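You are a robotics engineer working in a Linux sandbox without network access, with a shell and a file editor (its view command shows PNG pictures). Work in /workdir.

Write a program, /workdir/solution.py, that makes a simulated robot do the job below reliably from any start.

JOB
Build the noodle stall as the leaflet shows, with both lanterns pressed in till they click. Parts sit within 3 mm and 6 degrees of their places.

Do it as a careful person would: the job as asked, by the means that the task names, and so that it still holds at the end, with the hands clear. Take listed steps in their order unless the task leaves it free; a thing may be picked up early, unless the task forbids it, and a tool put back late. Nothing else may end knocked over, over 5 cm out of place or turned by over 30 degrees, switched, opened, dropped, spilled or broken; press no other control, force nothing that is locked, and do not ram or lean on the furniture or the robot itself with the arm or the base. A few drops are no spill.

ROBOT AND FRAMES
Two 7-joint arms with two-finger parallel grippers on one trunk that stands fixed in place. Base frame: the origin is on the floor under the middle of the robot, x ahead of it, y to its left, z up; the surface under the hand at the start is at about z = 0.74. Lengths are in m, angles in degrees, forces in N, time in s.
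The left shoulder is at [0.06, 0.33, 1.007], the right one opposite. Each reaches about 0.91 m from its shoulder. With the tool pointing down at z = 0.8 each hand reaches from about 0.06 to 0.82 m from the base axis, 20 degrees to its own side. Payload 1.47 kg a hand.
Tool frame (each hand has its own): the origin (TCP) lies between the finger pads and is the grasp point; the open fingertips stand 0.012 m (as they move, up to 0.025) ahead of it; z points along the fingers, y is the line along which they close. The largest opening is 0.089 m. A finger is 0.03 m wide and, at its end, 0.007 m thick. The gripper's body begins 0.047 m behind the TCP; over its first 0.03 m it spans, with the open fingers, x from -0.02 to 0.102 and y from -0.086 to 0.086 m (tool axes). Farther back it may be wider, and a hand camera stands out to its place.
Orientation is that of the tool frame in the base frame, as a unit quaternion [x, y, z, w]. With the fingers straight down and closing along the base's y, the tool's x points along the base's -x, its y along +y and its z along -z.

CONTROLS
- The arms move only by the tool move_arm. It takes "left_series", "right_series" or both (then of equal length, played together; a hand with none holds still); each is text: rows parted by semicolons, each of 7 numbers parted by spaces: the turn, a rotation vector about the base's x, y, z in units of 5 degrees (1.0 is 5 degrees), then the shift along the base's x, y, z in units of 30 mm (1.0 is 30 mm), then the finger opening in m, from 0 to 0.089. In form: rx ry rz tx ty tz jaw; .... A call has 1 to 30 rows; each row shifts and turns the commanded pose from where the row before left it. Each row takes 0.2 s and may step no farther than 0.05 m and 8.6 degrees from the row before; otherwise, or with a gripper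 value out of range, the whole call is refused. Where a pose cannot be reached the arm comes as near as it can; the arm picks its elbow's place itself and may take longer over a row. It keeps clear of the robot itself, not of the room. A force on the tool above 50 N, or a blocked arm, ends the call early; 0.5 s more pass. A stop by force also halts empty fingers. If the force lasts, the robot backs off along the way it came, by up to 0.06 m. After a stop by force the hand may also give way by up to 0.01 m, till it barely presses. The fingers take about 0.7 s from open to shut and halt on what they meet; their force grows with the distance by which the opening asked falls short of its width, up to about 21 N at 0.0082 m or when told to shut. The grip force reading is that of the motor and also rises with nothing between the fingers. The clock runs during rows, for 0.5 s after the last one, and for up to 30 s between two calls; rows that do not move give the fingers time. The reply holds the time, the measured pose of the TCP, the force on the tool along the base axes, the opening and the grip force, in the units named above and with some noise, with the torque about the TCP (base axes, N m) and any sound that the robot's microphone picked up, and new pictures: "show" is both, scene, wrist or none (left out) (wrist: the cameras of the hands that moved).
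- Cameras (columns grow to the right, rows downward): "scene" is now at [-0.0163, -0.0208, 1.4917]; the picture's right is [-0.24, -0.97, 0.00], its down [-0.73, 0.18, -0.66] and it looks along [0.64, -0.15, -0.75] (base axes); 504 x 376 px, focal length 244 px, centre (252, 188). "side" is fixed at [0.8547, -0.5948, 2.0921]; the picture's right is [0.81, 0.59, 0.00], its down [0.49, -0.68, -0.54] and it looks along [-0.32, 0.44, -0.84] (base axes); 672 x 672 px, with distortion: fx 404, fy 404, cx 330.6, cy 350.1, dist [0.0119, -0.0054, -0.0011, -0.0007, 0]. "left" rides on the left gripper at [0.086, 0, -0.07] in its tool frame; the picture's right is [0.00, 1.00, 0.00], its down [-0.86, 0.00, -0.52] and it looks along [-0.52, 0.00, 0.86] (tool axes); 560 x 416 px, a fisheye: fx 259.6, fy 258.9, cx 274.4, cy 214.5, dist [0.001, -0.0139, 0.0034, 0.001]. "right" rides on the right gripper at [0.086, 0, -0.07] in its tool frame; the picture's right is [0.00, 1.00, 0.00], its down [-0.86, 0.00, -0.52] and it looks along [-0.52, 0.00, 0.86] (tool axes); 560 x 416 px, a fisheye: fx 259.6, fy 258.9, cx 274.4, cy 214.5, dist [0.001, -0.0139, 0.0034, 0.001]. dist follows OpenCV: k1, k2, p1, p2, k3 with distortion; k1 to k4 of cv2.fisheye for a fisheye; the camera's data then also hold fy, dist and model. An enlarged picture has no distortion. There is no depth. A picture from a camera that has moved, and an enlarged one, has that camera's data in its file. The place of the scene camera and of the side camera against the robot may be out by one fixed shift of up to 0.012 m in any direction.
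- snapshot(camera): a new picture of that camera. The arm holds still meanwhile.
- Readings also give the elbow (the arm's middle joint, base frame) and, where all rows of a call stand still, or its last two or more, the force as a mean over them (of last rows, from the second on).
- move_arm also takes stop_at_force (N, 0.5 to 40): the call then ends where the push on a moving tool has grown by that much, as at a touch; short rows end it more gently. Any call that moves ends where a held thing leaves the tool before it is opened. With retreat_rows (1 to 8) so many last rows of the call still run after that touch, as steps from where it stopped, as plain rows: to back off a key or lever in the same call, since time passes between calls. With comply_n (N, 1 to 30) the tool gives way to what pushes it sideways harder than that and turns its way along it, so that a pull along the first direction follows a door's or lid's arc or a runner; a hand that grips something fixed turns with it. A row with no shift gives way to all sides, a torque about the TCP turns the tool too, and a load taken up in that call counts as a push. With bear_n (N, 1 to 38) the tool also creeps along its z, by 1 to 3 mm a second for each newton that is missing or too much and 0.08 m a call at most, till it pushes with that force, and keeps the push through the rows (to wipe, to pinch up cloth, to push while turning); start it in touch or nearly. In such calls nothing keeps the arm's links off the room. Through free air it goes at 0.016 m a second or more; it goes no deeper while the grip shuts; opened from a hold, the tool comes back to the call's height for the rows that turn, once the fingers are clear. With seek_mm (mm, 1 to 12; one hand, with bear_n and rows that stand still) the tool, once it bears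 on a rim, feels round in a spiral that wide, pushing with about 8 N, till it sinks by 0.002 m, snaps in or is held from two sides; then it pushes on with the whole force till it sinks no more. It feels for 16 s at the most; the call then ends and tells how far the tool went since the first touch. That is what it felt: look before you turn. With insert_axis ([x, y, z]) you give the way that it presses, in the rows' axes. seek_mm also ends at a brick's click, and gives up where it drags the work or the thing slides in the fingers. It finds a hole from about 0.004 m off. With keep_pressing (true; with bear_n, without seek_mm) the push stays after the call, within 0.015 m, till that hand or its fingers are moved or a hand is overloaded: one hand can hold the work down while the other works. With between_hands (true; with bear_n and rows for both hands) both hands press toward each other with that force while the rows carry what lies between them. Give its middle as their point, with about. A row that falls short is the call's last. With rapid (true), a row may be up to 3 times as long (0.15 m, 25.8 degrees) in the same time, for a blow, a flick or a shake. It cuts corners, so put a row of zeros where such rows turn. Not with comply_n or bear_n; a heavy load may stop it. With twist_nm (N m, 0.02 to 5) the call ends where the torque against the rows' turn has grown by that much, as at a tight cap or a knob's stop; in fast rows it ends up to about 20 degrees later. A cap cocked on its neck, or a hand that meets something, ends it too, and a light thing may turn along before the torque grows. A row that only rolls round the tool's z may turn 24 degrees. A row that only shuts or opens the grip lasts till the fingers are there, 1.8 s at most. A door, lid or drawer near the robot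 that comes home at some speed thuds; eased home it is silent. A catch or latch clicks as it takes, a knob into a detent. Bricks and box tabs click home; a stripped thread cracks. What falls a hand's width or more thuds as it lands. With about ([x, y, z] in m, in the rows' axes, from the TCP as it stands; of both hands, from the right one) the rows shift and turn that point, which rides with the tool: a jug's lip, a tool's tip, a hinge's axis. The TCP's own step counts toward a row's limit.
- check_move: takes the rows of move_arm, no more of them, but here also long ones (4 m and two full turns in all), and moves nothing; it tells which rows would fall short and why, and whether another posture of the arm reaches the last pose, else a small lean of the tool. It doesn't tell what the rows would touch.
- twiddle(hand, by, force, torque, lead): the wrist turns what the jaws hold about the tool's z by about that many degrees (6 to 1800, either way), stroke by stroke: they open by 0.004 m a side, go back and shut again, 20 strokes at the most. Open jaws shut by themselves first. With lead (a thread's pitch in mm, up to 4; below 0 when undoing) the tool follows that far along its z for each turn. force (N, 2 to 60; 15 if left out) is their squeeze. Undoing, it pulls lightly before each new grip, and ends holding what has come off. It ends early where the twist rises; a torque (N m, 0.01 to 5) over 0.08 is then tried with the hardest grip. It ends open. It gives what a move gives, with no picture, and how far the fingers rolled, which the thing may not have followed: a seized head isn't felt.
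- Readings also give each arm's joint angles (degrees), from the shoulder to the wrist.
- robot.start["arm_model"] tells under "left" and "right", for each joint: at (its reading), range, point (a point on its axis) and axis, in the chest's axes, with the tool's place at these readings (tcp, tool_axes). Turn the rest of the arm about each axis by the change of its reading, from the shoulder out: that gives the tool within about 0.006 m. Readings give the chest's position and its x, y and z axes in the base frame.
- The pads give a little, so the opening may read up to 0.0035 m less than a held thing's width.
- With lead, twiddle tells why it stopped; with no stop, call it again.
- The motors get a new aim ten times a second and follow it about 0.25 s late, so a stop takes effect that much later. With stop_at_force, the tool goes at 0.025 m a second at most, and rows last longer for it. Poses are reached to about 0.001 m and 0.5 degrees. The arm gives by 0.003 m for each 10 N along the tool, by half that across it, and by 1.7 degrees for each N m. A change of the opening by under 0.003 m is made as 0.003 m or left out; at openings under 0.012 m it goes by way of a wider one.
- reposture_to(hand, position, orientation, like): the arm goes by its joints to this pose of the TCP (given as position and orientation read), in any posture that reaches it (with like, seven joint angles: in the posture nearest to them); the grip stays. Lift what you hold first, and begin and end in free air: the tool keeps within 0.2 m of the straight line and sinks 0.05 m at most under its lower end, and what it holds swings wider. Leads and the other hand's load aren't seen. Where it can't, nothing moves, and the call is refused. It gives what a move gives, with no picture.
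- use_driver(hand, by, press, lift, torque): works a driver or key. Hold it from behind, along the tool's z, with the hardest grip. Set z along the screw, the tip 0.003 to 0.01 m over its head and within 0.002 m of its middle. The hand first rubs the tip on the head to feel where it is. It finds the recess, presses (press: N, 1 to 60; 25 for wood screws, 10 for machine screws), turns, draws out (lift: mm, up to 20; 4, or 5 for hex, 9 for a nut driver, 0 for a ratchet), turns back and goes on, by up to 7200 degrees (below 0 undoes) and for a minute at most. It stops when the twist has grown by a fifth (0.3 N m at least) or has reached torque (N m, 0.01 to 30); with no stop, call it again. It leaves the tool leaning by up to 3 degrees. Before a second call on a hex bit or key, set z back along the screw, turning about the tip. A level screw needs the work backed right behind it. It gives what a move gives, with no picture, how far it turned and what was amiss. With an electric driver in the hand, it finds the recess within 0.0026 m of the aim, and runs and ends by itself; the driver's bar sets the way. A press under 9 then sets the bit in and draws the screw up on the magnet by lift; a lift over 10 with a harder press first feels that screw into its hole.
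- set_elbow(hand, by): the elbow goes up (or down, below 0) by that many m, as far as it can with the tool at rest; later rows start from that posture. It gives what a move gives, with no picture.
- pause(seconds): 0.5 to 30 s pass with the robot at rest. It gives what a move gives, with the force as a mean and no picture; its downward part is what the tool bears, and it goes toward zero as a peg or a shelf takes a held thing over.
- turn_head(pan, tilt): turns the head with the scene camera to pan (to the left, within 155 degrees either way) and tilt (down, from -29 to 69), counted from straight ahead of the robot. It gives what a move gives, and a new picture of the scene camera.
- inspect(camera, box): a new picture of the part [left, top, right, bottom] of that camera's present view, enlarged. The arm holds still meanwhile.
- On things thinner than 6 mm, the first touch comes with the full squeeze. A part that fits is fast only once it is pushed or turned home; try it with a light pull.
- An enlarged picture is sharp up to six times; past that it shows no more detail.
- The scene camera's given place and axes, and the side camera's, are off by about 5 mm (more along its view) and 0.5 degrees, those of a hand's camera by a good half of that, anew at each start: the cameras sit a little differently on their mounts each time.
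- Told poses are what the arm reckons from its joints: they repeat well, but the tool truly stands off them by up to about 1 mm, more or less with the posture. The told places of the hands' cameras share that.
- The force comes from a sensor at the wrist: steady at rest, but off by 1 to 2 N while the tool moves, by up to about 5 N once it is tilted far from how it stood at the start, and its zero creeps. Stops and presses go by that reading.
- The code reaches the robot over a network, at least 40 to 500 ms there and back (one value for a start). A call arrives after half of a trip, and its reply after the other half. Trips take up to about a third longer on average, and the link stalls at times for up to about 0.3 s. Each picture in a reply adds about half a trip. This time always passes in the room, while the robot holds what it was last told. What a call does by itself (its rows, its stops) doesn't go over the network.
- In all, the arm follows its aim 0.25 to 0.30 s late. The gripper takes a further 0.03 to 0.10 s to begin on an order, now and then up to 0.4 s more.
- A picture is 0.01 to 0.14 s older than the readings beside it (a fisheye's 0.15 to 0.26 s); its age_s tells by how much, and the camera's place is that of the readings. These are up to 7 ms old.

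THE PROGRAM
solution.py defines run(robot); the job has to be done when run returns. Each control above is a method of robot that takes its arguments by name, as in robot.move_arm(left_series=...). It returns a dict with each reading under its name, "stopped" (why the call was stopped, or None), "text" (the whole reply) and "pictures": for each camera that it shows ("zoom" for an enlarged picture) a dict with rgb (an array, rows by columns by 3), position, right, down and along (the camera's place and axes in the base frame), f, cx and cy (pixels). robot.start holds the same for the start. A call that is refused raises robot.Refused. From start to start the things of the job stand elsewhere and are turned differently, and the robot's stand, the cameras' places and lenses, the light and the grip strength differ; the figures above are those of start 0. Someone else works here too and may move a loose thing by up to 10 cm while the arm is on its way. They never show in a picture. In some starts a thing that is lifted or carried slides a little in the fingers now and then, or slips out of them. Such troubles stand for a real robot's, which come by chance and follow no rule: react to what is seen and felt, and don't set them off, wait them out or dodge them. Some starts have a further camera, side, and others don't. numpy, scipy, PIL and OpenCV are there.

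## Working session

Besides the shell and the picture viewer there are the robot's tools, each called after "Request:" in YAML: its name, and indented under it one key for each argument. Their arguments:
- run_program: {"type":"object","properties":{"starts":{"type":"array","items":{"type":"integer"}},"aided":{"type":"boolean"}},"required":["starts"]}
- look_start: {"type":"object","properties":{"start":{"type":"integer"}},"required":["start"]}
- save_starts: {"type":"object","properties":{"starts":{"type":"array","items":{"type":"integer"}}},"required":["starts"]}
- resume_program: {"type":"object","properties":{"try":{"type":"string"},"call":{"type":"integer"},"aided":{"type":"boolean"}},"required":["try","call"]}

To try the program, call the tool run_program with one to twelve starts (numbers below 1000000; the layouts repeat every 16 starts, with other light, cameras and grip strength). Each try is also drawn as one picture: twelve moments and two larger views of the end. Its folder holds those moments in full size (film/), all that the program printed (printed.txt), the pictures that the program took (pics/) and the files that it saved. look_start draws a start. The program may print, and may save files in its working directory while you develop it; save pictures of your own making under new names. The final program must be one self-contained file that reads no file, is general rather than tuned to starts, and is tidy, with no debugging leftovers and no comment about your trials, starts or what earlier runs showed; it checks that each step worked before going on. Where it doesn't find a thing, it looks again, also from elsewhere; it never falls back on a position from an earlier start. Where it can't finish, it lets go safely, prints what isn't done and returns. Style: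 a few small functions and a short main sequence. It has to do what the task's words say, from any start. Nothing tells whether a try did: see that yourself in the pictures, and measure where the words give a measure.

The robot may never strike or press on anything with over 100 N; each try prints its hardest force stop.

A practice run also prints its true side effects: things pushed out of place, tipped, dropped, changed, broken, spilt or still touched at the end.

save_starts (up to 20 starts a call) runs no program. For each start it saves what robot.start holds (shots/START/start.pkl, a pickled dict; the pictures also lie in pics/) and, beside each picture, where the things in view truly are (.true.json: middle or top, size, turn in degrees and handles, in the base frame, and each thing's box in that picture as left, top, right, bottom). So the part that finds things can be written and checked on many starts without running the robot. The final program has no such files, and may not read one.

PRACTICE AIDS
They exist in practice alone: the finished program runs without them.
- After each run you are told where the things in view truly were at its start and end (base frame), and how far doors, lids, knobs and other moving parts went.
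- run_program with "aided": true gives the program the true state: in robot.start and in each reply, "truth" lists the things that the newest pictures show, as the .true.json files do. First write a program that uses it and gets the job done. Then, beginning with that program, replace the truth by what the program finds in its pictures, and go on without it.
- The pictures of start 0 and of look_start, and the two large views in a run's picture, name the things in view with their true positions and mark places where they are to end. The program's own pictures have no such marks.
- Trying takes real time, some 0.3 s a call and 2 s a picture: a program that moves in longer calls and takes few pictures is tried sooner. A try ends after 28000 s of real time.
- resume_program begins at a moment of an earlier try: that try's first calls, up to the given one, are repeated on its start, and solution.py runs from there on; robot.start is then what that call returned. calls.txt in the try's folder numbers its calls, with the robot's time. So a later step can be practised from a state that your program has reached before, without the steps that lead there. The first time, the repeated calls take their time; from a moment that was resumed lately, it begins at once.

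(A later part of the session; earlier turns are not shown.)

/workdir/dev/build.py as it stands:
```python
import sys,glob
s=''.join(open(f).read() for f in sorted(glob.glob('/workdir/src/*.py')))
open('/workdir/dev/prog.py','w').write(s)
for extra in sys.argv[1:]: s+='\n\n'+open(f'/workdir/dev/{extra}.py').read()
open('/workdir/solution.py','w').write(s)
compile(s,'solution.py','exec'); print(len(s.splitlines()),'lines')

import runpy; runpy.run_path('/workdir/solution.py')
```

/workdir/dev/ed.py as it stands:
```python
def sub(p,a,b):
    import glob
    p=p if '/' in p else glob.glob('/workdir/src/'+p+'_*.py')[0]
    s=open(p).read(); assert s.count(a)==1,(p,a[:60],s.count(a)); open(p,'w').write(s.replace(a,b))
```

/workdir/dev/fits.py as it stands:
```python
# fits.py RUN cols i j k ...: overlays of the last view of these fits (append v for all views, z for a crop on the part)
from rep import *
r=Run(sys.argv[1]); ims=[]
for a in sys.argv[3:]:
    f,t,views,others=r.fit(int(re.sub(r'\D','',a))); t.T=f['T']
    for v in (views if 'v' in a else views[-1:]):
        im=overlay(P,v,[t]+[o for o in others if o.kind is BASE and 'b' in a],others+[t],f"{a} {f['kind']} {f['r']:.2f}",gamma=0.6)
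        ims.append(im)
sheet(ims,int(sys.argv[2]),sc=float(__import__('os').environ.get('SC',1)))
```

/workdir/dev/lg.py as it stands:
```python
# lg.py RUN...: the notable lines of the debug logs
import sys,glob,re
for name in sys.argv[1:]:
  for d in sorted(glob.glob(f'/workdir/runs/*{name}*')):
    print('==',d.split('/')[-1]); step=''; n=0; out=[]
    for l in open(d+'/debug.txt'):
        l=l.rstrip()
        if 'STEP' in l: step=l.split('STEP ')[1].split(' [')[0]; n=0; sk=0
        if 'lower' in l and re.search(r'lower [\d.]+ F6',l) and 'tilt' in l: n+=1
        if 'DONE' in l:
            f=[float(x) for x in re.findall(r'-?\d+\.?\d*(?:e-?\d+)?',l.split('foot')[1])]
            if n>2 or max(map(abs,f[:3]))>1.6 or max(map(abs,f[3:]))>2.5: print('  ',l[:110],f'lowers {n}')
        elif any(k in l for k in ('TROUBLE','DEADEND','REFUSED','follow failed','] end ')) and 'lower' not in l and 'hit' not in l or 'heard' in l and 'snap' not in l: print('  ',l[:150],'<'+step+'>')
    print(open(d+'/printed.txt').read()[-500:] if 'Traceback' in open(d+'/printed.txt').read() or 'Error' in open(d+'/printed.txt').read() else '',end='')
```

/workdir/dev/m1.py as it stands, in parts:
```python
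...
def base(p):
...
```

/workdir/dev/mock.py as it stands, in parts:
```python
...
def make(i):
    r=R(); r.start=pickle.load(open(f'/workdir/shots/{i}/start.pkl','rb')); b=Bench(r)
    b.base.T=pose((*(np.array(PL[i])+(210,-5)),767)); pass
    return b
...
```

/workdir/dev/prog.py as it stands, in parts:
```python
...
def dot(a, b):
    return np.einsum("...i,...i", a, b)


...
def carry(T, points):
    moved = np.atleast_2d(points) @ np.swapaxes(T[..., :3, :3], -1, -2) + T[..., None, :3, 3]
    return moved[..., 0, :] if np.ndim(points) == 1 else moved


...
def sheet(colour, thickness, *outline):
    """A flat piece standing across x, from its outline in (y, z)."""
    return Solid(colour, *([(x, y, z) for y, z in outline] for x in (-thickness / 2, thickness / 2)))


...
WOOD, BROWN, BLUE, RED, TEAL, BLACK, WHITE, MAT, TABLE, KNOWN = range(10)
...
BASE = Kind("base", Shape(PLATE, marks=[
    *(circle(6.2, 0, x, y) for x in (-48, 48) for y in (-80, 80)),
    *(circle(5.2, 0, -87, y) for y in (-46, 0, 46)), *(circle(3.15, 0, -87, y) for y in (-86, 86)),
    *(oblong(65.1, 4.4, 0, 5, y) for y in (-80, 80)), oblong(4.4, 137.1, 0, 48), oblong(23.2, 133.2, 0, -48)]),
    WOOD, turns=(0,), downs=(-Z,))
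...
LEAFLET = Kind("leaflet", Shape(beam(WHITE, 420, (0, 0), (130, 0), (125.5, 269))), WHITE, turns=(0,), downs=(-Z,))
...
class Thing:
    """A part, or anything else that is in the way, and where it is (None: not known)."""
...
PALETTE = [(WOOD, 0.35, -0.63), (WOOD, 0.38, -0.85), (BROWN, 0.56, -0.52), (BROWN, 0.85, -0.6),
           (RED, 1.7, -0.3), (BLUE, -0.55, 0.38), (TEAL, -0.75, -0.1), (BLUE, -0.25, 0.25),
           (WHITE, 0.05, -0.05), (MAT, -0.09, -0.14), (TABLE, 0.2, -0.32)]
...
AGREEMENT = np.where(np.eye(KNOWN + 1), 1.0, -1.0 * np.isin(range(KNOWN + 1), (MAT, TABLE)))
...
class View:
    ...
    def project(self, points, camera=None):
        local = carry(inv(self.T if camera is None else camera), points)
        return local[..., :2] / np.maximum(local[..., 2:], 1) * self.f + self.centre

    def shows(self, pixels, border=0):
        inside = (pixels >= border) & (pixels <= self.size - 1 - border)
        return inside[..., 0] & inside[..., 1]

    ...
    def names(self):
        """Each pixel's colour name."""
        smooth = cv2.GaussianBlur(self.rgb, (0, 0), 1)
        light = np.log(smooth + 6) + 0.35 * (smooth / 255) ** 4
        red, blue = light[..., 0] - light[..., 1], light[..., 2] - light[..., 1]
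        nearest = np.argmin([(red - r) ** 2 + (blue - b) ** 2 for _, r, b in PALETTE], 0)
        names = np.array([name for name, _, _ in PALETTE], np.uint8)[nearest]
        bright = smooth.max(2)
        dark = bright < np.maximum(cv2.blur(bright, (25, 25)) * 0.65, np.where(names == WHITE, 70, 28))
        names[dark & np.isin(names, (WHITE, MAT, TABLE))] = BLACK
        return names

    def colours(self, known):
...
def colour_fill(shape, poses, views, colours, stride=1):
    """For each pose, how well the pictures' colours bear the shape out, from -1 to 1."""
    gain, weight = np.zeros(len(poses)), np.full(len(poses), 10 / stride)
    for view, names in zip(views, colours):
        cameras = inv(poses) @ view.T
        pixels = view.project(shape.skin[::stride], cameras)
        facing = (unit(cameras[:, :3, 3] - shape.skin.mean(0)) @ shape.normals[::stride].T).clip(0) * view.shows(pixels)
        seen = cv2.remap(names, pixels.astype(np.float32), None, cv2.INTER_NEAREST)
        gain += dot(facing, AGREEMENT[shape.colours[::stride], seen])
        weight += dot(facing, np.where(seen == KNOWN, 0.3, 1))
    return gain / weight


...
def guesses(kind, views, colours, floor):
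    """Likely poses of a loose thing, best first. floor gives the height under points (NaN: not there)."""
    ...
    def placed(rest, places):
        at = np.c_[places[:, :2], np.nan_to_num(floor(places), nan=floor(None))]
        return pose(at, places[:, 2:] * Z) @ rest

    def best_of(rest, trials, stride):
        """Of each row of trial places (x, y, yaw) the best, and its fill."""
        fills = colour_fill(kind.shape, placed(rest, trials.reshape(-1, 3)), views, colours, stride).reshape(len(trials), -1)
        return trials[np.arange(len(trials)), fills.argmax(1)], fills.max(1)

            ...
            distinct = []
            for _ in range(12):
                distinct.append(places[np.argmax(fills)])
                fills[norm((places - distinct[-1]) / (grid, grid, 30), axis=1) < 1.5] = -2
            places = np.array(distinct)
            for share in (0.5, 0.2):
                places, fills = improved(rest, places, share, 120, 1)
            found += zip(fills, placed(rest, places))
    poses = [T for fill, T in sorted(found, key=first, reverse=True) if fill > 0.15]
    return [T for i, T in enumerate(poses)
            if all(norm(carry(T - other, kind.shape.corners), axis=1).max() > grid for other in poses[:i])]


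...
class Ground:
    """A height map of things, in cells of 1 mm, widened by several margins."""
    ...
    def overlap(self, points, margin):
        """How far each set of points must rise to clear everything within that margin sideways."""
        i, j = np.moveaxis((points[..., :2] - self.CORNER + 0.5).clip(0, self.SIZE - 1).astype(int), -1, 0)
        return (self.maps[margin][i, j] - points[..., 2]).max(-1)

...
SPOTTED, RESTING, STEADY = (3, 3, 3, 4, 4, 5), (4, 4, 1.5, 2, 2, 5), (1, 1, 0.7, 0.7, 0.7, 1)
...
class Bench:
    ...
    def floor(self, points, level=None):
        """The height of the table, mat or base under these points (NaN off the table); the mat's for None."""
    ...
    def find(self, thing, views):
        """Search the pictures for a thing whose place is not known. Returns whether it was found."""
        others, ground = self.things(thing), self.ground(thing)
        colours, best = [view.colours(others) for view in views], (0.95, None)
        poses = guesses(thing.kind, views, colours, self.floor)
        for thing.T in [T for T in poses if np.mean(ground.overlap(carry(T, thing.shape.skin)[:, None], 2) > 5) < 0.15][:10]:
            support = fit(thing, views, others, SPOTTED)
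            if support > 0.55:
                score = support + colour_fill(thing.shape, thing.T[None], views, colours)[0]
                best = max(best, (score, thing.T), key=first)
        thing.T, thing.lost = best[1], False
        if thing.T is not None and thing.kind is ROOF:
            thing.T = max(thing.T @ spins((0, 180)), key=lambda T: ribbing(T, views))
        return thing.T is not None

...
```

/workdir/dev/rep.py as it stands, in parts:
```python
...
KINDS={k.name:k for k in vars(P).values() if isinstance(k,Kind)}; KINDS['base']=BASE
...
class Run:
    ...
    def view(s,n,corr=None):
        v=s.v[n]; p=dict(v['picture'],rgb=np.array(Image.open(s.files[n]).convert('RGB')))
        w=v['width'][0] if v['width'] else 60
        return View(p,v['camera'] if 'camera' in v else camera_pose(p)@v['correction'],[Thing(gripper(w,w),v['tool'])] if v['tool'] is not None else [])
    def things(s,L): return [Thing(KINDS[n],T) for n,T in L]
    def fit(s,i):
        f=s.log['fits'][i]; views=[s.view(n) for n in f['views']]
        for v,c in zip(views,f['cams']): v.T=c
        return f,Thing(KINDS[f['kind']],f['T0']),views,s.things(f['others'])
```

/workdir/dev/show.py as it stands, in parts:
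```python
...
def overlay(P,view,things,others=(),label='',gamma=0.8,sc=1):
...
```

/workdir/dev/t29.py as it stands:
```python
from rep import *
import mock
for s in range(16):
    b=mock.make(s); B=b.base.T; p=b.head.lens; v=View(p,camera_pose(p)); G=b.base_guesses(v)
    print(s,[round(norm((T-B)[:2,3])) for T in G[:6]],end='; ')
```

```bash
cd /workdir/dev; cat > t30.py <<'E'
from rep import *
import mock
name,i=sys.argv[1],int(sys.argv[2])
r=Run(name); f=r.log['finds'][i]; views=[r.view(n) for n in f['views']]; K=KINDS[f['kind']]
others=r.things(f['others']); b=mock.make(r.start%16); b.base.T=[t for t in others if t.kind is BASE][0].T; b.leaflet.T=[t for t in others if t.kind is LEAFLET][0].T
colours=[v.colours(others) for v in views]; B=inv(b.base.T)
g=Ground(others,740)
for T in guesses(K,views,colours,b.floor)[:12]:
    t=Thing(K,T); f0=colour_fill(t.shape,T[None],views,colours)[0]; ov=np.mean(g.overlap(carry(T,t.shape.skin)[:,None],2)>5); s=fit(t,views,others,SPOTTED)
    print((B@T)[:3,3].round(),(B@T)[:3,1].round(2),(B@T)[:3,2].round(1),f'{f0:.2f} ov {ov:.2f} fit {s:.2f}',colour_fill(t.shape,t.T[None],views,colours),(B@t.T)[:3,3].round())
if f['T'] is not None:
    t=Thing(K,f['T']); print('logged',(B@t.T)[:3,3].round(),(B@t.T)[:3,1],(B@t.T)[:3,2],colour_fill(t.shape,t.T[None],views,colours),fit(t,views,others,SPOTTED))
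E
python3 t30.py 023_start16 1; python3 t30.py 016_start5 9; cat /tmp/a.txt | tail -n 4
```

```text
[-35. -19.  11.] [ 0.2  1.  -0. ] [ 1.  -0.2  0. ] 0.61 ov 0.00 fit 0.53 [0.6] [-35. -30.   6.]
[-41. -19.  11.] [0.9 0.4 0. ] [ 0.4 -0.9  0. ] 0.60 ov 0.00 fit 0.23 [0.6] [-42. -23.  10.]
[-66.   8.  -0.] [ 1.  -0.1  0. ] [-0.  0.  1.] 0.60 ov 0.00 fit 0.31 [0.6] [-66.  12.   2.]
[-64.  19.  11.] [ 0.9 -0.3  0. ] [-0.3 -0.9 -0. ] 0.60 ov 0.00 fit 0.28 [0.6] [-65.  18.  10.]
[ 19. -28.  11.] [-0.3 -1.  -0. ] [-1.   0.3 -0. ] 0.59 ov 0.00 fit 0.43 [0.6] [ 21. -19.  16.]
[-17. -31.  -0.] [0.5 0.8 0. ] [-0.  0.  1.] 0.59 ov 0.00 fit 0.38 [0.5] [-15. -29.   0.]
[-46. -28.  11.] [-0.8  0.6 -0. ] [0.6 0.8 0. ] 0.58 ov 0.00 fit 0.29 [0.6] [-44. -28.   9.]
[-33. -39.  -0.] [0.9 0.5 0. ] [-0.  0.  1.] 0.57 ov 0.00 fit 0.23 [0.5] [-33. -38.  -3.]
[-12. -47.  11.] [-0.8 -0.6 -0. ] [-0.6  0.8 -0. ] 0.57 ov 0.00 fit 0.29 [0.5] [ -9. -41.  11.]
[-63.  54.  11.] [ 1.  -0.3  0. ] [-0.3 -1.  -0. ] 0.57 ov 0.00 fit 0.26 [0.5] [-64.  53.   9.]
[-32.  -4.  11.] [0.6 0.8 0. ] [ 0.8 -0.6  0. ] 0.57 ov 0.00 fit 0.32 [0.5] [-32.   1.  14.]
[-31. -24.  -0.] [0.8 0.6 0. ] [-0.  0.  1.] 0.57 ov 0.00 fit 0.29 [0.5] [-30. -23.   2.]
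logged [-134.   27.  -17.] [ 0.  1. -0.] [0. 0. 1.] [0.6] 0.8587955978475453
[-278.  271.   -7.] [ 0.9 -0.4  0.1] [-0.4 -0.9  0. ] 0.69 ov 0.00 fit 0.54 [0.7] [-278.  268.  -11.]
[-294.  258.  -16.] [-0.9  0.5  0.1] [0.5 0.9 0. ] 0.69 ov 0.00 fit 0.47 [0.7] [-295.  257.  -17.]
[-292.  249.  -16.] [-0.9  0.4  0.1] [0.4 0.9 0. ] 0.67 ov 0.00 fit 0.51 [0.6] [-290.  248.  -20.]
[-289.  268.   -7.] [1.  0.1 0.1] [ 0.1 -1.   0. ] 0.66 ov 0.00 fit 0.54 [0.6] [-288.  270.   -8.]
[-297.  244.  -16.] [-0.7  0.7  0.1] [0.7 0.7 0. ] 0.61 ov 0.00 fit 0.48 [0.6] [-298.  242.  -18.]
[-289.  287.  -16.] [-1.   0.1  0.1] [0.2 1.  0. ] 0.60 ov 0.00 fit 0.54 [0.5] [-286.  289.  -18.]
[-286.  261.  -18.] [0.1 1.  0. ] [-0. -0.  1.] 0.57 ov 0.00 fit 0.53 [0.6] [-286.  260.  -21.]
[-296.  376.  -16.] [-0.9  0.5  0.1] [0.5 0.9 0. ] 0.57 ov 0.00 fit 0.53 [0.5] [-295.  374.  -18.]
[-276.  388.   -7.] [ 0.9 -0.5  0.1] [-0.5 -0.9  0. ] 0.56 ov 0.00 fit 0.51 [0.6] [-274.  388.   -9.]
[-286.  266.  -18.] [-0.1  1.  -0. ] [-0. -0.  1.] 0.56 ov 0.00 fit 0.39 [0.6] [-282.  266.  -19.]
[-307.   76.  -16.] [0.1 1.  0.1] [ 1.  -0.1  0. ] 0.55 ov 0.00 fit 0.46 [0.5] [-301.   77.  -19.]
[-300.  600.  -16.] [-0.6  0.8  0.1] [0.8 0.6 0. ] 0.54 ov 0.00 fit 0.45 [0.5] [-297.  600.  -17.]
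016_start5 53s roof 0.89/0.73, count 0.92/0.65, gable 0.84/0.77, gable 0.82/0.72, lante 0.82/0.66, lante 0.75/0.69, stool 0.87/0.65, stool 0.84/0.61, stool 0.86/0.55, pot: MISSING
023_start16 51s roof 0.88/0.34, counter block: MISSING, gable 0.80/0.82, gable 0.77/0.75, lante 0.78/0.64, lante 0.72/0.69, stool 0.87/0.51, stool 0.71/0.63, stool 0.75/0.61, pot 0.87/0.47
023_start17 44s roof 0.91/0.75, count 0.98/0.62, gable 0.82/0.70, gable 0.80/0.59, lante 0.72/0.67, lante 0.68/0.57, stool 0.90/0.67, stool 0.84/0.63, stool 0.86/0.57, pot 0.95/0.60
023_start19 50s roof 0.85/0.68, count 0.96/0.76, gable 0.77/0.77, gable 0.77/0.77, lante 0.74/0.75, lante 0.75/0.67, stool 0.87/0.67, stool 0.88/0.57, stool 0.83/0.60, pot 0.87/0.56
```

```bash
cd /workdir/dev; cat > t31.py <<'E'
from rep import *
for name in '012_start0 012_start12 012_start3 012_start7 013_start15 016_start5 023_start16 023_start17 023_start19 024_start20 024_start21 024_start22'.split():
    r=Run(name); f=r.log['finds'][0]; B=[T for n,T in f['others'] if n=='base'][0]; out=[]
    n0=f['views'][0]
    for n in (0,n0-9,n0-8,n0-3,n0-2):
        v=r.view(n); L=np.log(cv2.GaussianBlur(v.rgb,(0,0),1)+6); c=np.stack([L[...,0]-L[...,1],L[...,2]-L[...,1]],-1)
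        def med(pts):
            p=v.project(carry(B,np.array(pts,float))); p=p[v.shows(p)].astype(int); return np.median(c[p[:,1],p[:,0]],0) if len(p) else np.zeros(2)
        out.append(f"{med([(x,y,0) for x in range(-20,40,5) for y in range(-60,60,10)])}{med([(x,y,-18) for x in range(-100,60,5) for y in (-115,115)])}")
    print(name,' | '.join(out))
E
python3 t31.py; tail -n 3 /tmp/a.txt
```

```text
012_start0 [ 0.31 -0.59][ 0.03 -0.23] | [ 0.38 -0.72][ 0.08 -0.25] | [ 0.35 -0.67][ 0.04 -0.24] | [ 0.28 -0.64][-0.08 -0.17] | [ 0.26 -0.58][ 0.07 -0.35]
012_start12 [ 0.31 -0.6 ][ 0.   -0.17] | [ 0.27 -0.57][ 0.1  -0.41] | [ 0.28 -0.6 ][-0.06 -0.16] | [ 0.29 -0.62][ 0.17 -0.41] | [ 0.27 -0.56][-0.05 -0.16]
012_start3 [ 0.26 -0.59][-0.04 -0.19] | [ 0.31 -0.65][-0.03 -0.19] | [ 0.26 -0.6 ][ 0.06 -0.29] | [ 0.32 -0.63][-0.07 -0.17] | [ 0.29 -0.6 ][-0.01 -0.23]
012_start7 [ 0.26 -0.57][-0.06 -0.17] | [ 0.29 -0.59][-0.04 -0.15] | [ 0.26 -0.56][ 0.05 -0.26] | [ 0.27 -0.57][-0.01 -0.25] | [ 0.27 -0.57][-0.08 -0.14]
013_start15 [ 0.2  -0.47][-0.1  -0.06] | [ 0.27 -0.59][ 0.   -0.16] | [ 0.22 -0.54][ 0.06 -0.32] | [ 0.28 -0.56][-0.06 -0.12] | [ 0.27 -0.54][-0.05 -0.11]
016_start5 [ 0.31 -0.62][-0.02 -0.19] | [ 0.29 -0.62][ 0.11 -0.41] | [ 0.29 -0.64][-0.07 -0.17] | [ 0.28 -0.6 ][-0.09 -0.14] | [ 0.27 -0.58][-0.06 -0.15]
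023_start16 [ 0.25 -0.57][-0.04 -0.16] | [ 0.29 -0.6 ][ 0.11 -0.42] | [ 0.31 -0.61][ 0.01 -0.22] | [ 0.25 -0.57][ 0.07 -0.33] | [ 0.24 -0.54][ 0.05 -0.31]
023_start17 [ 0.21 -0.56][-0.1  -0.16] | [ 0.25 -0.54][ 0.07 -0.34] | [ 0.24 -0.54][ 0.06 -0.29] | [ 0.25 -0.58][-0.12 -0.13] | [ 0.22 -0.56][ 0.04 -0.32]
023_start19 [ 0.27 -0.57][-0.04 -0.14] | [ 0.29 -0.58][ 0.09 -0.36] | [ 0.29 -0.6 ][ 0.11 -0.34] | [ 0.3  -0.61][-0.08 -0.14] | [ 0.26 -0.58][ 0.06 -0.35]
024_start20 [ 0.11 -0.57][-0.02 -0.18] | [ 0.24 -0.54][ 0.08 -0.37] | [ 0.24 -0.55][ 0.06 -0.32] | [ 0.25 -0.56][-0.12 -0.11] | [ 0.24 -0.56][-0.1  -0.13]
024_start21 [ 0.28 -0.58][-0.03 -0.17] | [ 0.3  -0.62][ 0.09 -0.4 ] | [ 0.31 -0.65][ 0.08 -0.33] | [ 0.24 -0.6 ][-0.16 -0.13] | [ 0.23 -0.58][-0.12 -0.14]
024_start22 [ 0.28 -0.59][-0.03 -0.18] | [ 0.28 -0.57][ 0.11 -0.38] | [ 0.28 -0.59][ 0.11 -0.37] | [ 0.3  -0.62][-0.08 -0.17] | [ 0.28 -0.6 ][ 0.09 -0.36]
023_start17 44s roof 0.91/0.75, count 0.98/0.62, gable 0.82/0.70, gable 0.80/0.59, lante 0.72/0.67, lante 0.68/0.57, stool 0.90/0.67, stool 0.84/0.63, stool 0.86/0.57, pot 0.95/0.60
023_start19 50s roof 0.85/0.68, count 0.96/0.76, gable 0.77/0.77, gable 0.77/0.77, lante 0.74/0.75, lante 0.75/0.67, stool 0.87/0.67, stool 0.88/0.57, stool 0.83/0.60, pot 0.87/0.56
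024_start20 54s roof 0.92/0.64, count 0.87/0.62, gable 0.80/0.67, gable 0.80/0.68, lante 0.73/0.73, lante 0.76/0.72, stool 0.90/0.62, stool 0.81/0.63, stool 0.81/0.49, pot 0.90/0.53
```

```bash
cd /workdir/dev; python3 - <<'E'
from rep import *
r=Run('023_start16'); f=r.log['finds'][1]; views=[r.view(n) for n in f['views']]; others=r.things(f['others'])
sheet([overlay(P,views[i],[],[],str(i)) for i in (0,4,7)]+[LUT[views[i].colours(others)] for i in (0,4,7)],3,sc=0.8)
E
```

```text
(no output)
```

View /workdir/v.png

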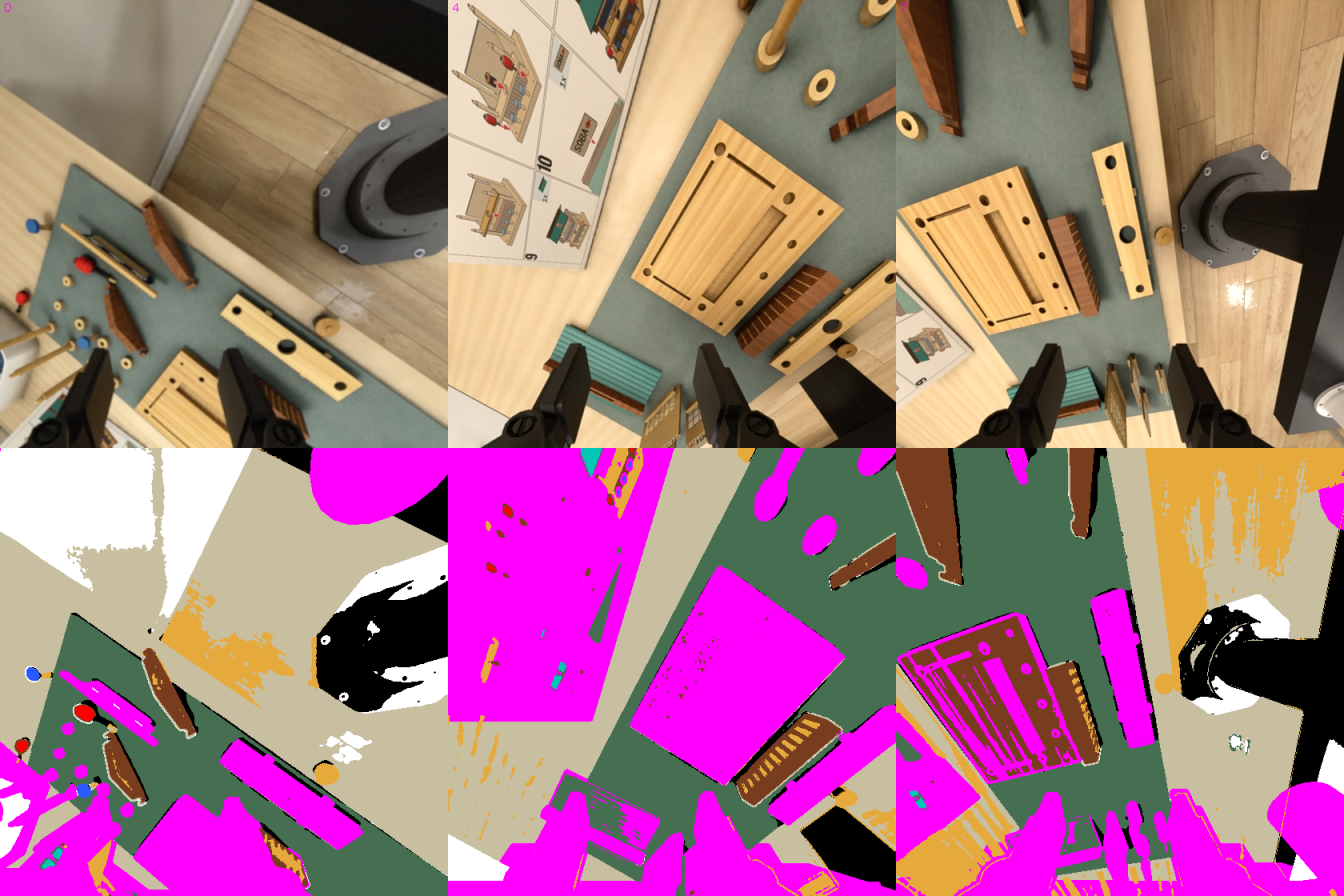

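```bash
cd /workdir/dev; python3 - <<'E'
from ed import sub
sub('c','''(TEAL, -0.75, -0.1), (BLUE, -0.25, 0.25),''','''(BLUE, -0.25, 0.25), (TEAL, -0.75, -0.1), (TEAL, -0.5, -0.07),''')
sub('c','''        names[dark & np.isin(names, (WHITE, MAT, TABLE))] = BLACK
''','''        names[dark & np.isin(names, (WHITE, MAT, TABLE))] = BLACK
        names[(bright > 210) & (names == BROWN)] = WOOD
''')
sub('c','''    """For each pose, how well the pictures' colours bear the shape out, from -1 to 1."""''','''    """For each pose, how well the pictures' colours bear the shape out and end where it ends, from -1 to 1."""''')
sub('c','''        seen = cv2.remap(names, pixels.astype(np.float32), None, cv2.INTER_NEAREST)
        gain += dot(facing, AGREEMENT[shape.colours[::stride], seen])
''','''        seen, around = (cv2.remap(names, places.astype(np.float32), None, cv2.INTER_NEAREST, borderValue=KNOWN)
                        for places in (pixels, 2 * pixels - pixels.mean(1, keepdims=True)))
        gain += dot(facing, AGREEMENT[shape.colours[::stride], seen] - 0.5 * (around == shape.colours[::stride]))
''')
sub('c','''        fills = colour_fill(kind.shape, placed(rest, trials.reshape(-1, 3)), views, colours, stride).reshape(len(trials), -1)
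''','''        places = trials.reshape(-1, 3)
        fills = colour_fill(kind.shape, placed(rest, places), views, colours, stride) - np.isnan(floor(places))
        fills = fills.reshape(len(trials), -1)
''')
sub('c','''if fill > 0.15]''','''if fill > 0.1]''')
sub('f','''(0.95, None)''','''(0.85, None)''')
E
python3 build.py debug goon; python3 t30.py 023_start16 1 | head -5; python3 t30.py 016_start5 9; python3 t29.py
```

```text
1701 lines
[-134.   28.  -18.] [ 0.  1. -0.] [-0.  0.  1.] 0.52 ov 0.00 fit 0.86 [0.5] [-134.   27.  -17.]
[-92.  26.  -7.] [-0.1 -1.   0. ] [-1.   0.1 -0. ] 0.39 ov 0.21 fit 0.52 [0.3] [-91.  26. -10.]
[-232. -204.  -18.] [0.4 0.9 0. ] [-0.  0.  1.] 0.38 ov 0.00 fit 0.43 [0.4] [-232. -203.  -21.]
[-148.   29.   11.] [ 0.  1. -0.] [ 1. -0.  0.] 0.36 ov 0.00 fit 0.43 [0.3] [-151.   31.   17.]
[-116.    3.  -18.] [-0.3  0.9 -0. ] [-0.  0.  1.] 0.36 ov 0.11 fit 0.38 [0.3] [-115.    5.  -18.]
[-280.  276.  -16.] [ 1.  -0.2  0.1] [-0.2 -1.   0. ] 0.44 ov 0.00 fit 0.50 [0.4] [-278.  276.  -17.]
[-201. -214.  -18.] [-0.1  1.   0. ] [-0. -0.  1.] 0.43 ov 0.00 fit 0.86 [0.4] [-201. -214.  -18.]
[-294.  259.  -16.] [-0.8  0.5  0.1] [0.6 0.8 0. ] 0.42 ov 0.00 fit 0.44 [0.4] [-292.  255.  -20.]
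[-282.  394.  -16.] [ 1.  -0.   0.1] [-0. -1.  0.] 0.40 ov 0.00 fit 0.60 [0.4] [-282.  394.  -18.]
[-282.  293.  -16.] [ 1.  -0.1  0.1] [-0.2 -1.   0. ] 0.40 ov 0.00 fit 0.55 [0.4] [-283.  293.  -18.]
[-302.  258.  -16.] [-0.3  0.9  0.1] [0.9 0.3 0. ] 0.38 ov 0.00 fit 0.48 [0.3] [-301.  256.  -18.]
[-296.  376.  -16.] [-0.7  0.7  0.1] [0.7 0.7 0. ] 0.38 ov 0.00 fit 0.46 [0.4] [-296.  375.  -17.]
[-279.  396.  -16.] [ 1.  -0.2  0.1] [-0.2 -1.   0. ] 0.38 ov 0.00 fit 0.53 [0.3] [-279.  398.  -17.]
[-300.  599.  -16.] [-0.6  0.8  0.1] [0.8 0.6 0. ] 0.37 ov 0.00 fit 0.46 [0.3] [-297.  600.  -17.]
[-286.  264.  -27.] [0.1 1.  0. ] [-0. -0.  1.] 0.37 ov 0.00 fit 0.48 [0.4] [-286.  263.  -28.]
[-285.  260.  -27.] [-0.  1.  0.] [-0. -0.  1.] 0.37 ov 0.00 fit 0.49 [0.4] [-285.  261.  -27.]
[-302.  264.  -16.] [0.1 1.  0.1] [ 1.  -0.1  0. ] 0.36 ov 0.00 fit 0.56 [0.3] [-300.  262.  -17.]
0 [21, 437, 414, 419, 770, 442]; 1 [14, 15, 22, 41, 18, 784]; 2 [17, 11, 399, 395, 382, 19]; 3 [7, 17, 14, 14, 38, 44]; 4 [21, 344, 337, 377, 404, 35]; 5 [18, 16, 16, 36, 26, 53]; 6 [17, 41, 23, 37, 338, 322]; 7 [3, 21, 19, 396, 72, 376]; 8 [17, 25, 392, 45, 404, 406]; 9 [5, 18, 2, 39, 42, 335]; 10 [21, 19, 21, 50, 58, 61]; 11 [3, 16, 40, 56, 49, 354]; 12 [12, 16, 57, 299, 331, 275]; 13 [4, 32, 17, 37, 362, 348]; 14 [6, 11, 17, 24, 32, 21]; 15 [27, 30, 389, 384, 371, 85]; 
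```

Request:
run_program:
  starts: [18,21]

```text
start 18: the program ran to its end; ended at 1598 s after 966 calls; force stops 0; side effects: none; picture: runs/025_start18/film.png
truly, at the start (base frame, m): stall post middle [0.68, -0.172, 0.817], turned -90.0 degrees; stall post middle [0.68, -0.232, 0.817], turned -90.0 degrees; stall post middle [0.68, -0.292, 0.817], turned -90.0 degrees; stall post middle [0.68, -0.352, 0.817], turned -90.0 degrees; peg stool middle [0.736, -0.25, 0.749], turned 74.0 degrees; peg stool middle [0.807, -0.282, 0.761], turned -1.0 degrees; peg stool middle [0.652, -0.402, 0.77], turned 108.0 degrees; menu wall middle [0.51, 0.293, 0.803], turned -90.0 degrees; window wall middle [0.462, 0.343, 0.788], turned -90.0 degrees; window wall middle [0.462, 0.243, 0.788], turned -90.0 degrees; counter block middle [0.52, 0.123, 0.775], turned -175.0 degrees; counter plank middle [0.415, -0.002, 0.762], turned -90.0 degrees; noodle pot middle [0.422, -0.208, 0.764], turned 81.0 degrees; gable beam middle [0.565, -0.232, 0.774], turned 0.0 degrees; gable beam middle [0.515, -0.194, 0.774], turned 16.0 degrees; shop curtain middle [0.462, -0.277, 0.77], turned -90.0 degrees
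truly, at the end (base frame, m): stall post middle [0.577, -0.086, 0.823], turned -75.0 degrees; stall post middle [0.673, -0.087, 0.823], turned -76.0 degrees; stall post middle [0.578, 0.074, 0.823], turned -57.0 degrees; stall post middle [0.674, 0.073, 0.823], turned -73.0 degrees; peg stool middle [0.538, -0.052, 0.776], turned 130.0 degrees; peg stool middle [0.538, -0.006, 0.776], turned 4.0 degrees; peg stool middle [0.539, 0.04, 0.776], turned 138.0 degrees; menu wall middle [0.673, -0.006, 0.809], turned -90.0 degrees; window wall middle [0.63, -0.087, 0.794], turned 179.0 degrees; window wall middle [0.462, 0.24, 0.788], turned -90.0 degrees; counter block middle [0.577, -0.006, 0.781], turned 89.0 degrees; counter plank middle [0.578, -0.006, 0.81], turned -90.0 degrees; noodle pot middle [0.578, -0.006, 0.822], turned 131.0 degrees; gable beam middle [0.626, -0.087, 0.904], turned 90.0 degrees; gable beam middle [0.626, 0.074, 0.904], turned 90.0 degrees; shop curtain middle [0.566, -0.007, 0.876], turned -90.0 degrees
Trying again: the window wall does not go in.
DEADEND there is no way to grip the window wall
DEADEND there is no way to grip the lantern
Trying again: the fingers missed the sign.
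DEADEND there is no way to grip the sign
Stopping: there is no way to grip the sign.
Not put in: window wall, lantern, sign.

start 21: the program ran to its end; ended at 1197 s after 817 calls; force stops 0; side effects: none; picture: runs/025_start21/film.png
truly, at the start (base frame, m): stall post middle [0.53, -0.372, 0.817], turned -90.0 degrees; stall post middle [0.53, -0.432, 0.817], turned -90.0 degrees; stall post middle [0.53, -0.492, 0.817], turned -90.0 degrees; stall post middle [0.53, -0.552, 0.817], turned -90.0 degrees; peg stool middle [0.489, -0.373, 0.77], turned -19.0 degrees; peg stool middle [0.651, -0.517, 0.761], turned -69.0 degrees; peg stool middle [0.547, -0.62, 0.77], turned -47.0 degrees; menu wall middle [0.36, 0.093, 0.803], turned -90.0 degrees; window wall middle [0.312, 0.143, 0.788], turned -90.0 degrees; window wall middle [0.312, 0.043, 0.788], turned -90.0 degrees; counter block middle [0.324, -0.202, 0.775], turned -90.0 degrees; counter plank middle [0.265, -0.202, 0.762], turned -90.0 degrees; noodle pot middle [0.274, -0.421, 0.764], turned 101.0 degrees; gable beam middle [0.415, -0.432, 0.774], turned 0.0 degrees; gable beam middle [0.365, -0.432, 0.774], turned 0.0 degrees; shop curtain middle [0.312, -0.477, 0.77], turned -90.0 degrees
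truly, at the end (base frame, m): stall post middle [0.523, -0.127, 0.823], turned -59.0 degrees; stall post middle [0.427, -0.127, 0.823], turned -45.0 degrees; stall post middle [0.427, -0.287, 0.823], turned -60.0 degrees; stall post middle [0.523, -0.287, 0.823], turned -59.0 degrees; peg stool middle [0.388, -0.253, 0.776], turned -130.0 degrees; peg stool middle [0.388, -0.207, 0.776], turned -140.0 degrees; peg stool middle [0.388, -0.161, 0.776], turned -126.0 degrees; menu wall middle [0.523, -0.206, 0.809], turned -90.0 degrees; window wall middle [0.481, -0.287, 0.794], turned -180.0 degrees; window wall middle [0.312, 0.043, 0.788], turned -90.0 degrees; counter block middle [0.427, -0.207, 0.781], turned -90.0 degrees; counter plank middle [0.427, -0.207, 0.81], turned -90.0 degrees; noodle pot middle [0.274, -0.421, 0.764], turned 101.0 degrees; gable beam middle [0.415, -0.432, 0.774], turned 0.0 degrees; gable beam middle [0.365, -0.432, 0.774], turned 0.0 degrees; shop curtain middle [0.312, -0.477, 0.77], turned -90.0 degrees
DEADEND there is no way to grip the window wall
Trying again: there is no free way for the left arm.
Trying again: there is no free way for the left arm.
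Trying again: there is no free way for the left arm.
Trying again: there is no free way for the left arm.
Trying again: there is no free way for the left arm.
Trying again: there is no free way for the left arm.
Trying again: there is no free way for the left arm.
ABORTED
```

```bash
cd /workdir/dev; python3 lg.py 025; awk '/STEP window/{n++} n==2{print} /DEADEND/{if(n==2) exit}' ../runs/025_start18/debug.txt | cut -c1-170 | grep -v 'fit#' | head -60
```

```text
== 025_start18
   [556|286]   DONE stool foot [-0.37  0.02  0.76] rot [0.11 0.03 0.02] lowers 3
   [768|433]   TROUBLE the window wall does not go in <window wall>
   [901|507]   DONE window wall foot [0.64 0.38 1.05] rot [ 0.23 -0.27 -0.14] lowers 10
   [901|507]   DEADEND there is no way to grip the window wall <window wall>
   [1019|584]   DONE post foot [ 0.05  2.54 -0.26] rot [ 0.95  0.09 -0.03] lowers 2
   [1110|661]   DONE post foot [ 0.49 -2.18  0.34] rot [-1.04 -0.05  0.06] lowers 2
   [1360|807]   DEADEND there is no way to grip the lantern <lantern>
   [1558|949]   DONE roof foot [0.4  0.73 2.25] rot [0.42 0.38 0.46] lowers 1
   [1573|957]   TROUBLE the fingers missed the sign <sign>
   [1587|962]   DEADEND there is no way to grip the sign <sign>
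   [1598|966] end 2231s real <sign>
== 025_start21
   [664|320]   DEADEND there is no way to grip the window wall <window wall>
   [1030|530]   DONE counter plank foot [ 0.11  0.   -0.13] rot [-0.13  0.14  0.05] lowers 4
   [1052|565]   TROUBLE there is no free way for the left arm <pot>
   [1072|601]   TROUBLE there is no free way for the left arm <pot>
   [1092|637]   TROUBLE there is no free way for the left arm <pot>
   [1112|673]   TROUBLE there is no free way for the left arm <pot>
   [1131|709]   TROUBLE there is no free way for the left arm <pot>
   [1151|745]   TROUBLE there is no free way for the left arm <pot>
   [1171|781]   TROUBLE there is no free way for the left arm <pot>
   [1190|817]   TROUBLE there is no free way for the left arm <pot>
   [1190|817] end 1838s real <pot>
[901|507] STEP window wall [  5.  80. -12.] tilt 0.0 yaw 90.0
[901|507]   DEADEND there is no way to grip the window wall
```

```bash
cd /workdir/dev; cat st.py; awk '/STEP window/{n++} n==1{print}' ../runs/025_start18/debug.txt | cut -c1-170 | head -70
```

```text
# load a marked state offline: from st import *; b,label,extra=load('017_start15',590)
import sys,glob,pickle,runpy
G=runpy.run_path('/workdir/dev/_dbg.py') if False else None
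src=''.join(open(f).read() for f in sorted(glob.glob('/workdir/src/*.py')))+'\n'+open('/workdir/dev/debug.py').read().replace("open('debug.txt', 'w')","__import__('sys').stdout")
exec(compile(src,'prog','exec'),globals())
def load(run,call=None):
    d=sorted(glob.glob(f'/workdir/runs/*{run}'))[-1]; L=pickle.load(open(d+'/log.pkl','rb'))
    c,label,data,extra=[s for s in L['states'] if call is None or s[0]==call][-1]
    return _restore(None,data),label,extra
[632|328] STEP window wall [  5. -80. -12.] tilt 0.0 yaw 90.0
[639|331]   fit#115 window wall [100] 0.96 moved [-1.2 -1.5 -1.1] [-0.3  0.   0.1]
[639|331]   fit#116 window wall [100] 0.95 moved [ 0.  -0.7 -0.8] [ 0.3  0.  -0. ]
[648|337]     shut left 4.0 [-164.4  245.7   58.1] tilt 10.1 yaw 90.2 roll -116 f [-0.2  0.3  0.5]
[656|340]       joints left [40. 45. -4. 56. -4. 71. 39.]
[656|344]   fit#120 window wall [101, 102, 103, 104] 0.72 moved [ 1.1 -1.  -2.2] [ 0.6 -1.6  1.2]
[656|344]   fit#122 window wall [103, 104] 0.79 moved [ 2.6 -0.1 -2.9] [-0.1  0.2  0.6]
[656|344]   fit#123 window wall [101, 102, 103, 104] 0.71 moved [-0.8 -0.9  0.2] [ 0.3 -0.1  1. ]
[656|344]   fit#124 window wall [103, 104] 0.80 moved [ 2.7 -0.1 -2.9] [-0.1  0.2  0.6]
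[656|344]   fit#125 window wall [101, 102, 103, 104] 0.71 moved [-0.8 -1.   0.3] [ 0.3 -0.1  1. ]
[656|344]   sight foot [  3.97  -1.01 120.21] rot [ 0.02 -1.66  1.87] | seat 
[659|345]       off by [1.71 0.43 0.87] [38.9, 45.7, -2.5, 54.2, -3.0, 72.5, 36.0]
[663|346]     lower 92.2 F6: went 93.4 hit False f [-0.1 -0.1  0.1] [  6.2 -80.3  14.7] tilt 0.4 yaw -90.2
[663|350]   fit#129 window wall [105, 106, 107, 108] 0.81 moved [ 1.2 -0.  -0.8] [ 0.5  1.  -0.5]
[663|350]   sight foot [ 1.29  0.46 25.93] rot [ 0.15  1.3  -0.69] | seat 
[673|355]     lower 21.0 F6: went 9.3 hit True f [-0.2 -0.2  1. ] [  5.7 -81.6  -4.3] tilt 0.4 yaw -90.0
[679|360]       relax from f [-1.1  0.4  6.4] went [-1.1  0.8  0.4] [ 0.    0.34 -0.  ]
[679|360]     press (7,) went [-1.4  0.9  0.3] f [0.5 0.  0.9] [  3.9 -80.5  -4. ] tilt 0.3 yaw -90.0
[681|365]   fit#134 window wall [109, 110, 111, 112] 0.76 moved [-0.2  0.1 -0.9] [-0.1 -0.  -0.1]
[681|365]   fit#136 window wall [111, 112] 0.84 moved [ 0.3  0.7 -1.1] [-0.4  0.3 -0.9]
[681|365]   fit#137 window wall [109, 110, 111, 112] 0.77 moved [-0.5 -0.6  0.2] [ 0.4 -0.4  0.8]
[681|365]   fit#138 window wall [111, 112] 0.85 moved [ 0.3  0.7 -1.2] [-0.4  0.3 -0.9]
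[681|365]   fit#139 window wall [109, 110, 111, 112] 0.77 moved [-0.6 -0.6  0.2] [ 0.4 -0.4  0.8]
[681|365]   sight foot [-1.26  0.2  19.02] rot [-0.3   0.25 -0.06] | seat 
[689|368]     lower 21.0 F6: went 11.7 hit True f [0.  0.1 0.4] [  5.3 -79.7  -6.5] tilt 0.3 yaw -89.6
[694|371]       relax from f [-0.9  0.6  4.2] went [-0.   0.3 -0. ] [-0.11  0.   -0.01]
[694|371]     press (7,) went [ -0.74  -0.01 -10.1 ] f [ 0.  -1.2  1. ] [  4.7 -79.9 -16.6] tilt 0.1 yaw -89.5
[694|375]   fit#143 window wall [113, 114, 115, 116] 0.80 moved [0.4 0.1 0.5] [-0.1  0.7 -0.1]
[694|375]   sight foot [-0.38  0.23 -4.16] rot [0.09 0.62 0.38] | seat 
[698|380]   sight foot [ 0.4   0.32 20.26] rot [0.13 0.32 0.24] | seat 
[707|385]     lower 21.0 F6: went 9.5 hit True f [ 0.2 -0.2  0.7] [  5.2 -81.1  -4.5] tilt 0.4 yaw -90.1
[713|390]       relax from f [-0.9  0.2  6.7] went [-0.9  0.6  0.2] [0.12 0.23 0.01]
[713|390]     press (7,) went [-0.9   0.49  0.  ] f [-0.1 -0.3  0.4] [  4.1 -80.6  -4.5] tilt 0.5 yaw -90.1
[715|395]   fit#153 window wall [121, 122, 123, 124] 0.64 moved [0.7 0.1 0.1] [0.4 1.2 0.8]
[715|395]   fit#155 window wall [123, 124] 0.83 moved [0.2 0.1 0.2] [ 0.1 -0.2 -1.5]
[715|395]   fit#156 window wall [121, 122, 123, 124] 0.65 moved [-0.3  0.1 -0.2] [0.3 0.4 2.1]
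[715|395]   fit#157 window wall [123, 124] 0.83 moved [0.2 0.1 0.2] [ 0.1 -0.2 -1.5]
[715|395]   fit#158 window wall [121, 122, 123, 124] 0.65 moved [-0.2  0.1 -0.2] [0.3 0.5 2.1]
[715|395]   sight foot [-0.96 -0.19 19.93] rot [0.08 1.53 0.7 ] | seat 
[726|400]     lower 21.0 F6: went 9.9 hit True f [-0.3 -0.1  1. ] [  4.9 -80.3  -4.9] tilt 0.1 yaw -89.8
[731|404]       relax from f [-0.9  0.6  7. ] went [-0.41  1.3  -0.4 ] [-0.12  0.58  0.1 ]
[731|404]     press (7,) went [-0.6  0.6 -0.3] f [-0.6 -1.   0.9] [  4.1 -79.7  -5.2] tilt 0.2 yaw -89.9
[733|409]   fit#162 window wall [125, 126, 127, 128] 0.74 moved [-0.8  0.  -0.1] [ 0.  -1.4 -0.3]
[733|409]   fit#164 window wall [127, 128] 0.82 moved [-0.4  0.7 -0.3] [-0.7 -1.3 -1.6]
[733|409]   fit#165 window wall [125, 126, 127, 128] 0.74 moved [-0.5 -0.8  0.2] [ 0.9 -0.3  1.1]
[733|409]   fit#166 window wall [127, 128] 0.81 moved [-0.4  0.7 -0.3] [-0.7 -1.4 -1.6]
[733|409]   fit#167 window wall [125, 126, 127, 128] 0.74 moved [-0.5 -0.6  0.3] [ 0.7 -0.3  1.2]
[733|409]   sight foot [ 0.23  0.29 19.72] rot [ 0.04 -1.34 -0.26] | seat 
[743|414]     lower 21.0 F6: went 8.5 hit True f [-0.4 -0.3  0.9] [  5.2 -80.8  -4.4] tilt 0.1 yaw -89.8
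[749|418]       relax from f [-0.6 -0.1  6.9] went [-0.1  0.1  0.2] [0.34 0.22 0.03]
[749|418]     press (7,) went [0.2 0.1 0.1] f [ 0.1 -0.7  0.7] [  5.2 -80.5  -4.3] tilt 0.1 yaw -89.9
[751|423]   fit#171 window wall [129, 130, 131, 132] 0.68 moved [ 0.8  0.2 -0.6] [ 0.1  0.8 -0.1]
[751|423]   fit#173 window wall [131, 132] 0.84 moved [ 0.4  0.2 -0.4] [-0.3 -0.2 -2.1]
[751|423]   fit#174 window wall [129, 130, 131, 132] 0.70 moved [-0.3 -0.1 -0.2] [0.5 0.3 2.2]
[751|423]   fit#175 window wall [131, 132] 0.84 moved [ 0.4  0.2 -0.4] [-0.3 -0.2 -2.1]
[751|423]   fit#176 window wall [129, 130, 131, 132] 0.70 moved [-0.3 -0.1 -0.2] [0.5 0.3 2.2]
[751|423]   sight foot [-1.06  0.09 20.12] rot [0.26 1.34 0.15] | seat 
[761|428]     lower 21.0 F6: went 9.9 hit True f [-0.1 -0.3  0.8] [  4.8 -80.6  -4.5] tilt 0.2 yaw -90.0
[766|432]       relax from f [-0.2 -0.4  7.2] went [-0.5 -0.1  0. ] [ 0.46 -0.01  0.04]
[766|432]     press (7,) went [ 0.2 -0.3 -0.1] f [ 0.4 -0.7  1.1] [  4.7 -80.2  -4.6] tilt 0.7 yaw -89.9
[768|433]   TROUBLE the window wall does not go in
[778|436]       joints left [ 38.  -0. -20. 136. -15.  47. 117.]
[782|439]     lower 20.8 F6: went 17.4 hit True f [-0.4 -0.3  0.8] [-164.2  246.6   -9.5] tilt 0.1 yaw 0.1
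[801|446]   find#13 window wall 133 False
[811|448]       off by [-0.99 -1.81 -0.94] [32.8, -24.4, -28.8, 143.4, -2.4, 50.9, 126.6]
[811|449]   find#14 window wall 134 False
[817|452]   find#15 window wall 135 False
[821|454]       off by [1.6  0.89 0.62] [38.9, -8.4, -14.0, 130.5, 11.4, 53.0, 123.1]
[821|455]   find#16 window wall 136 False
[827|457]       off by [-0.59  1.25 -1.26] [33.5, 31.6, -23.7, 81.8, -12.7, 75.0, 106.1]
```

```bash
cd /workdir/dev; python3 fits.py 025_start18 3 143v 115 116
```

```text
(no output)
```

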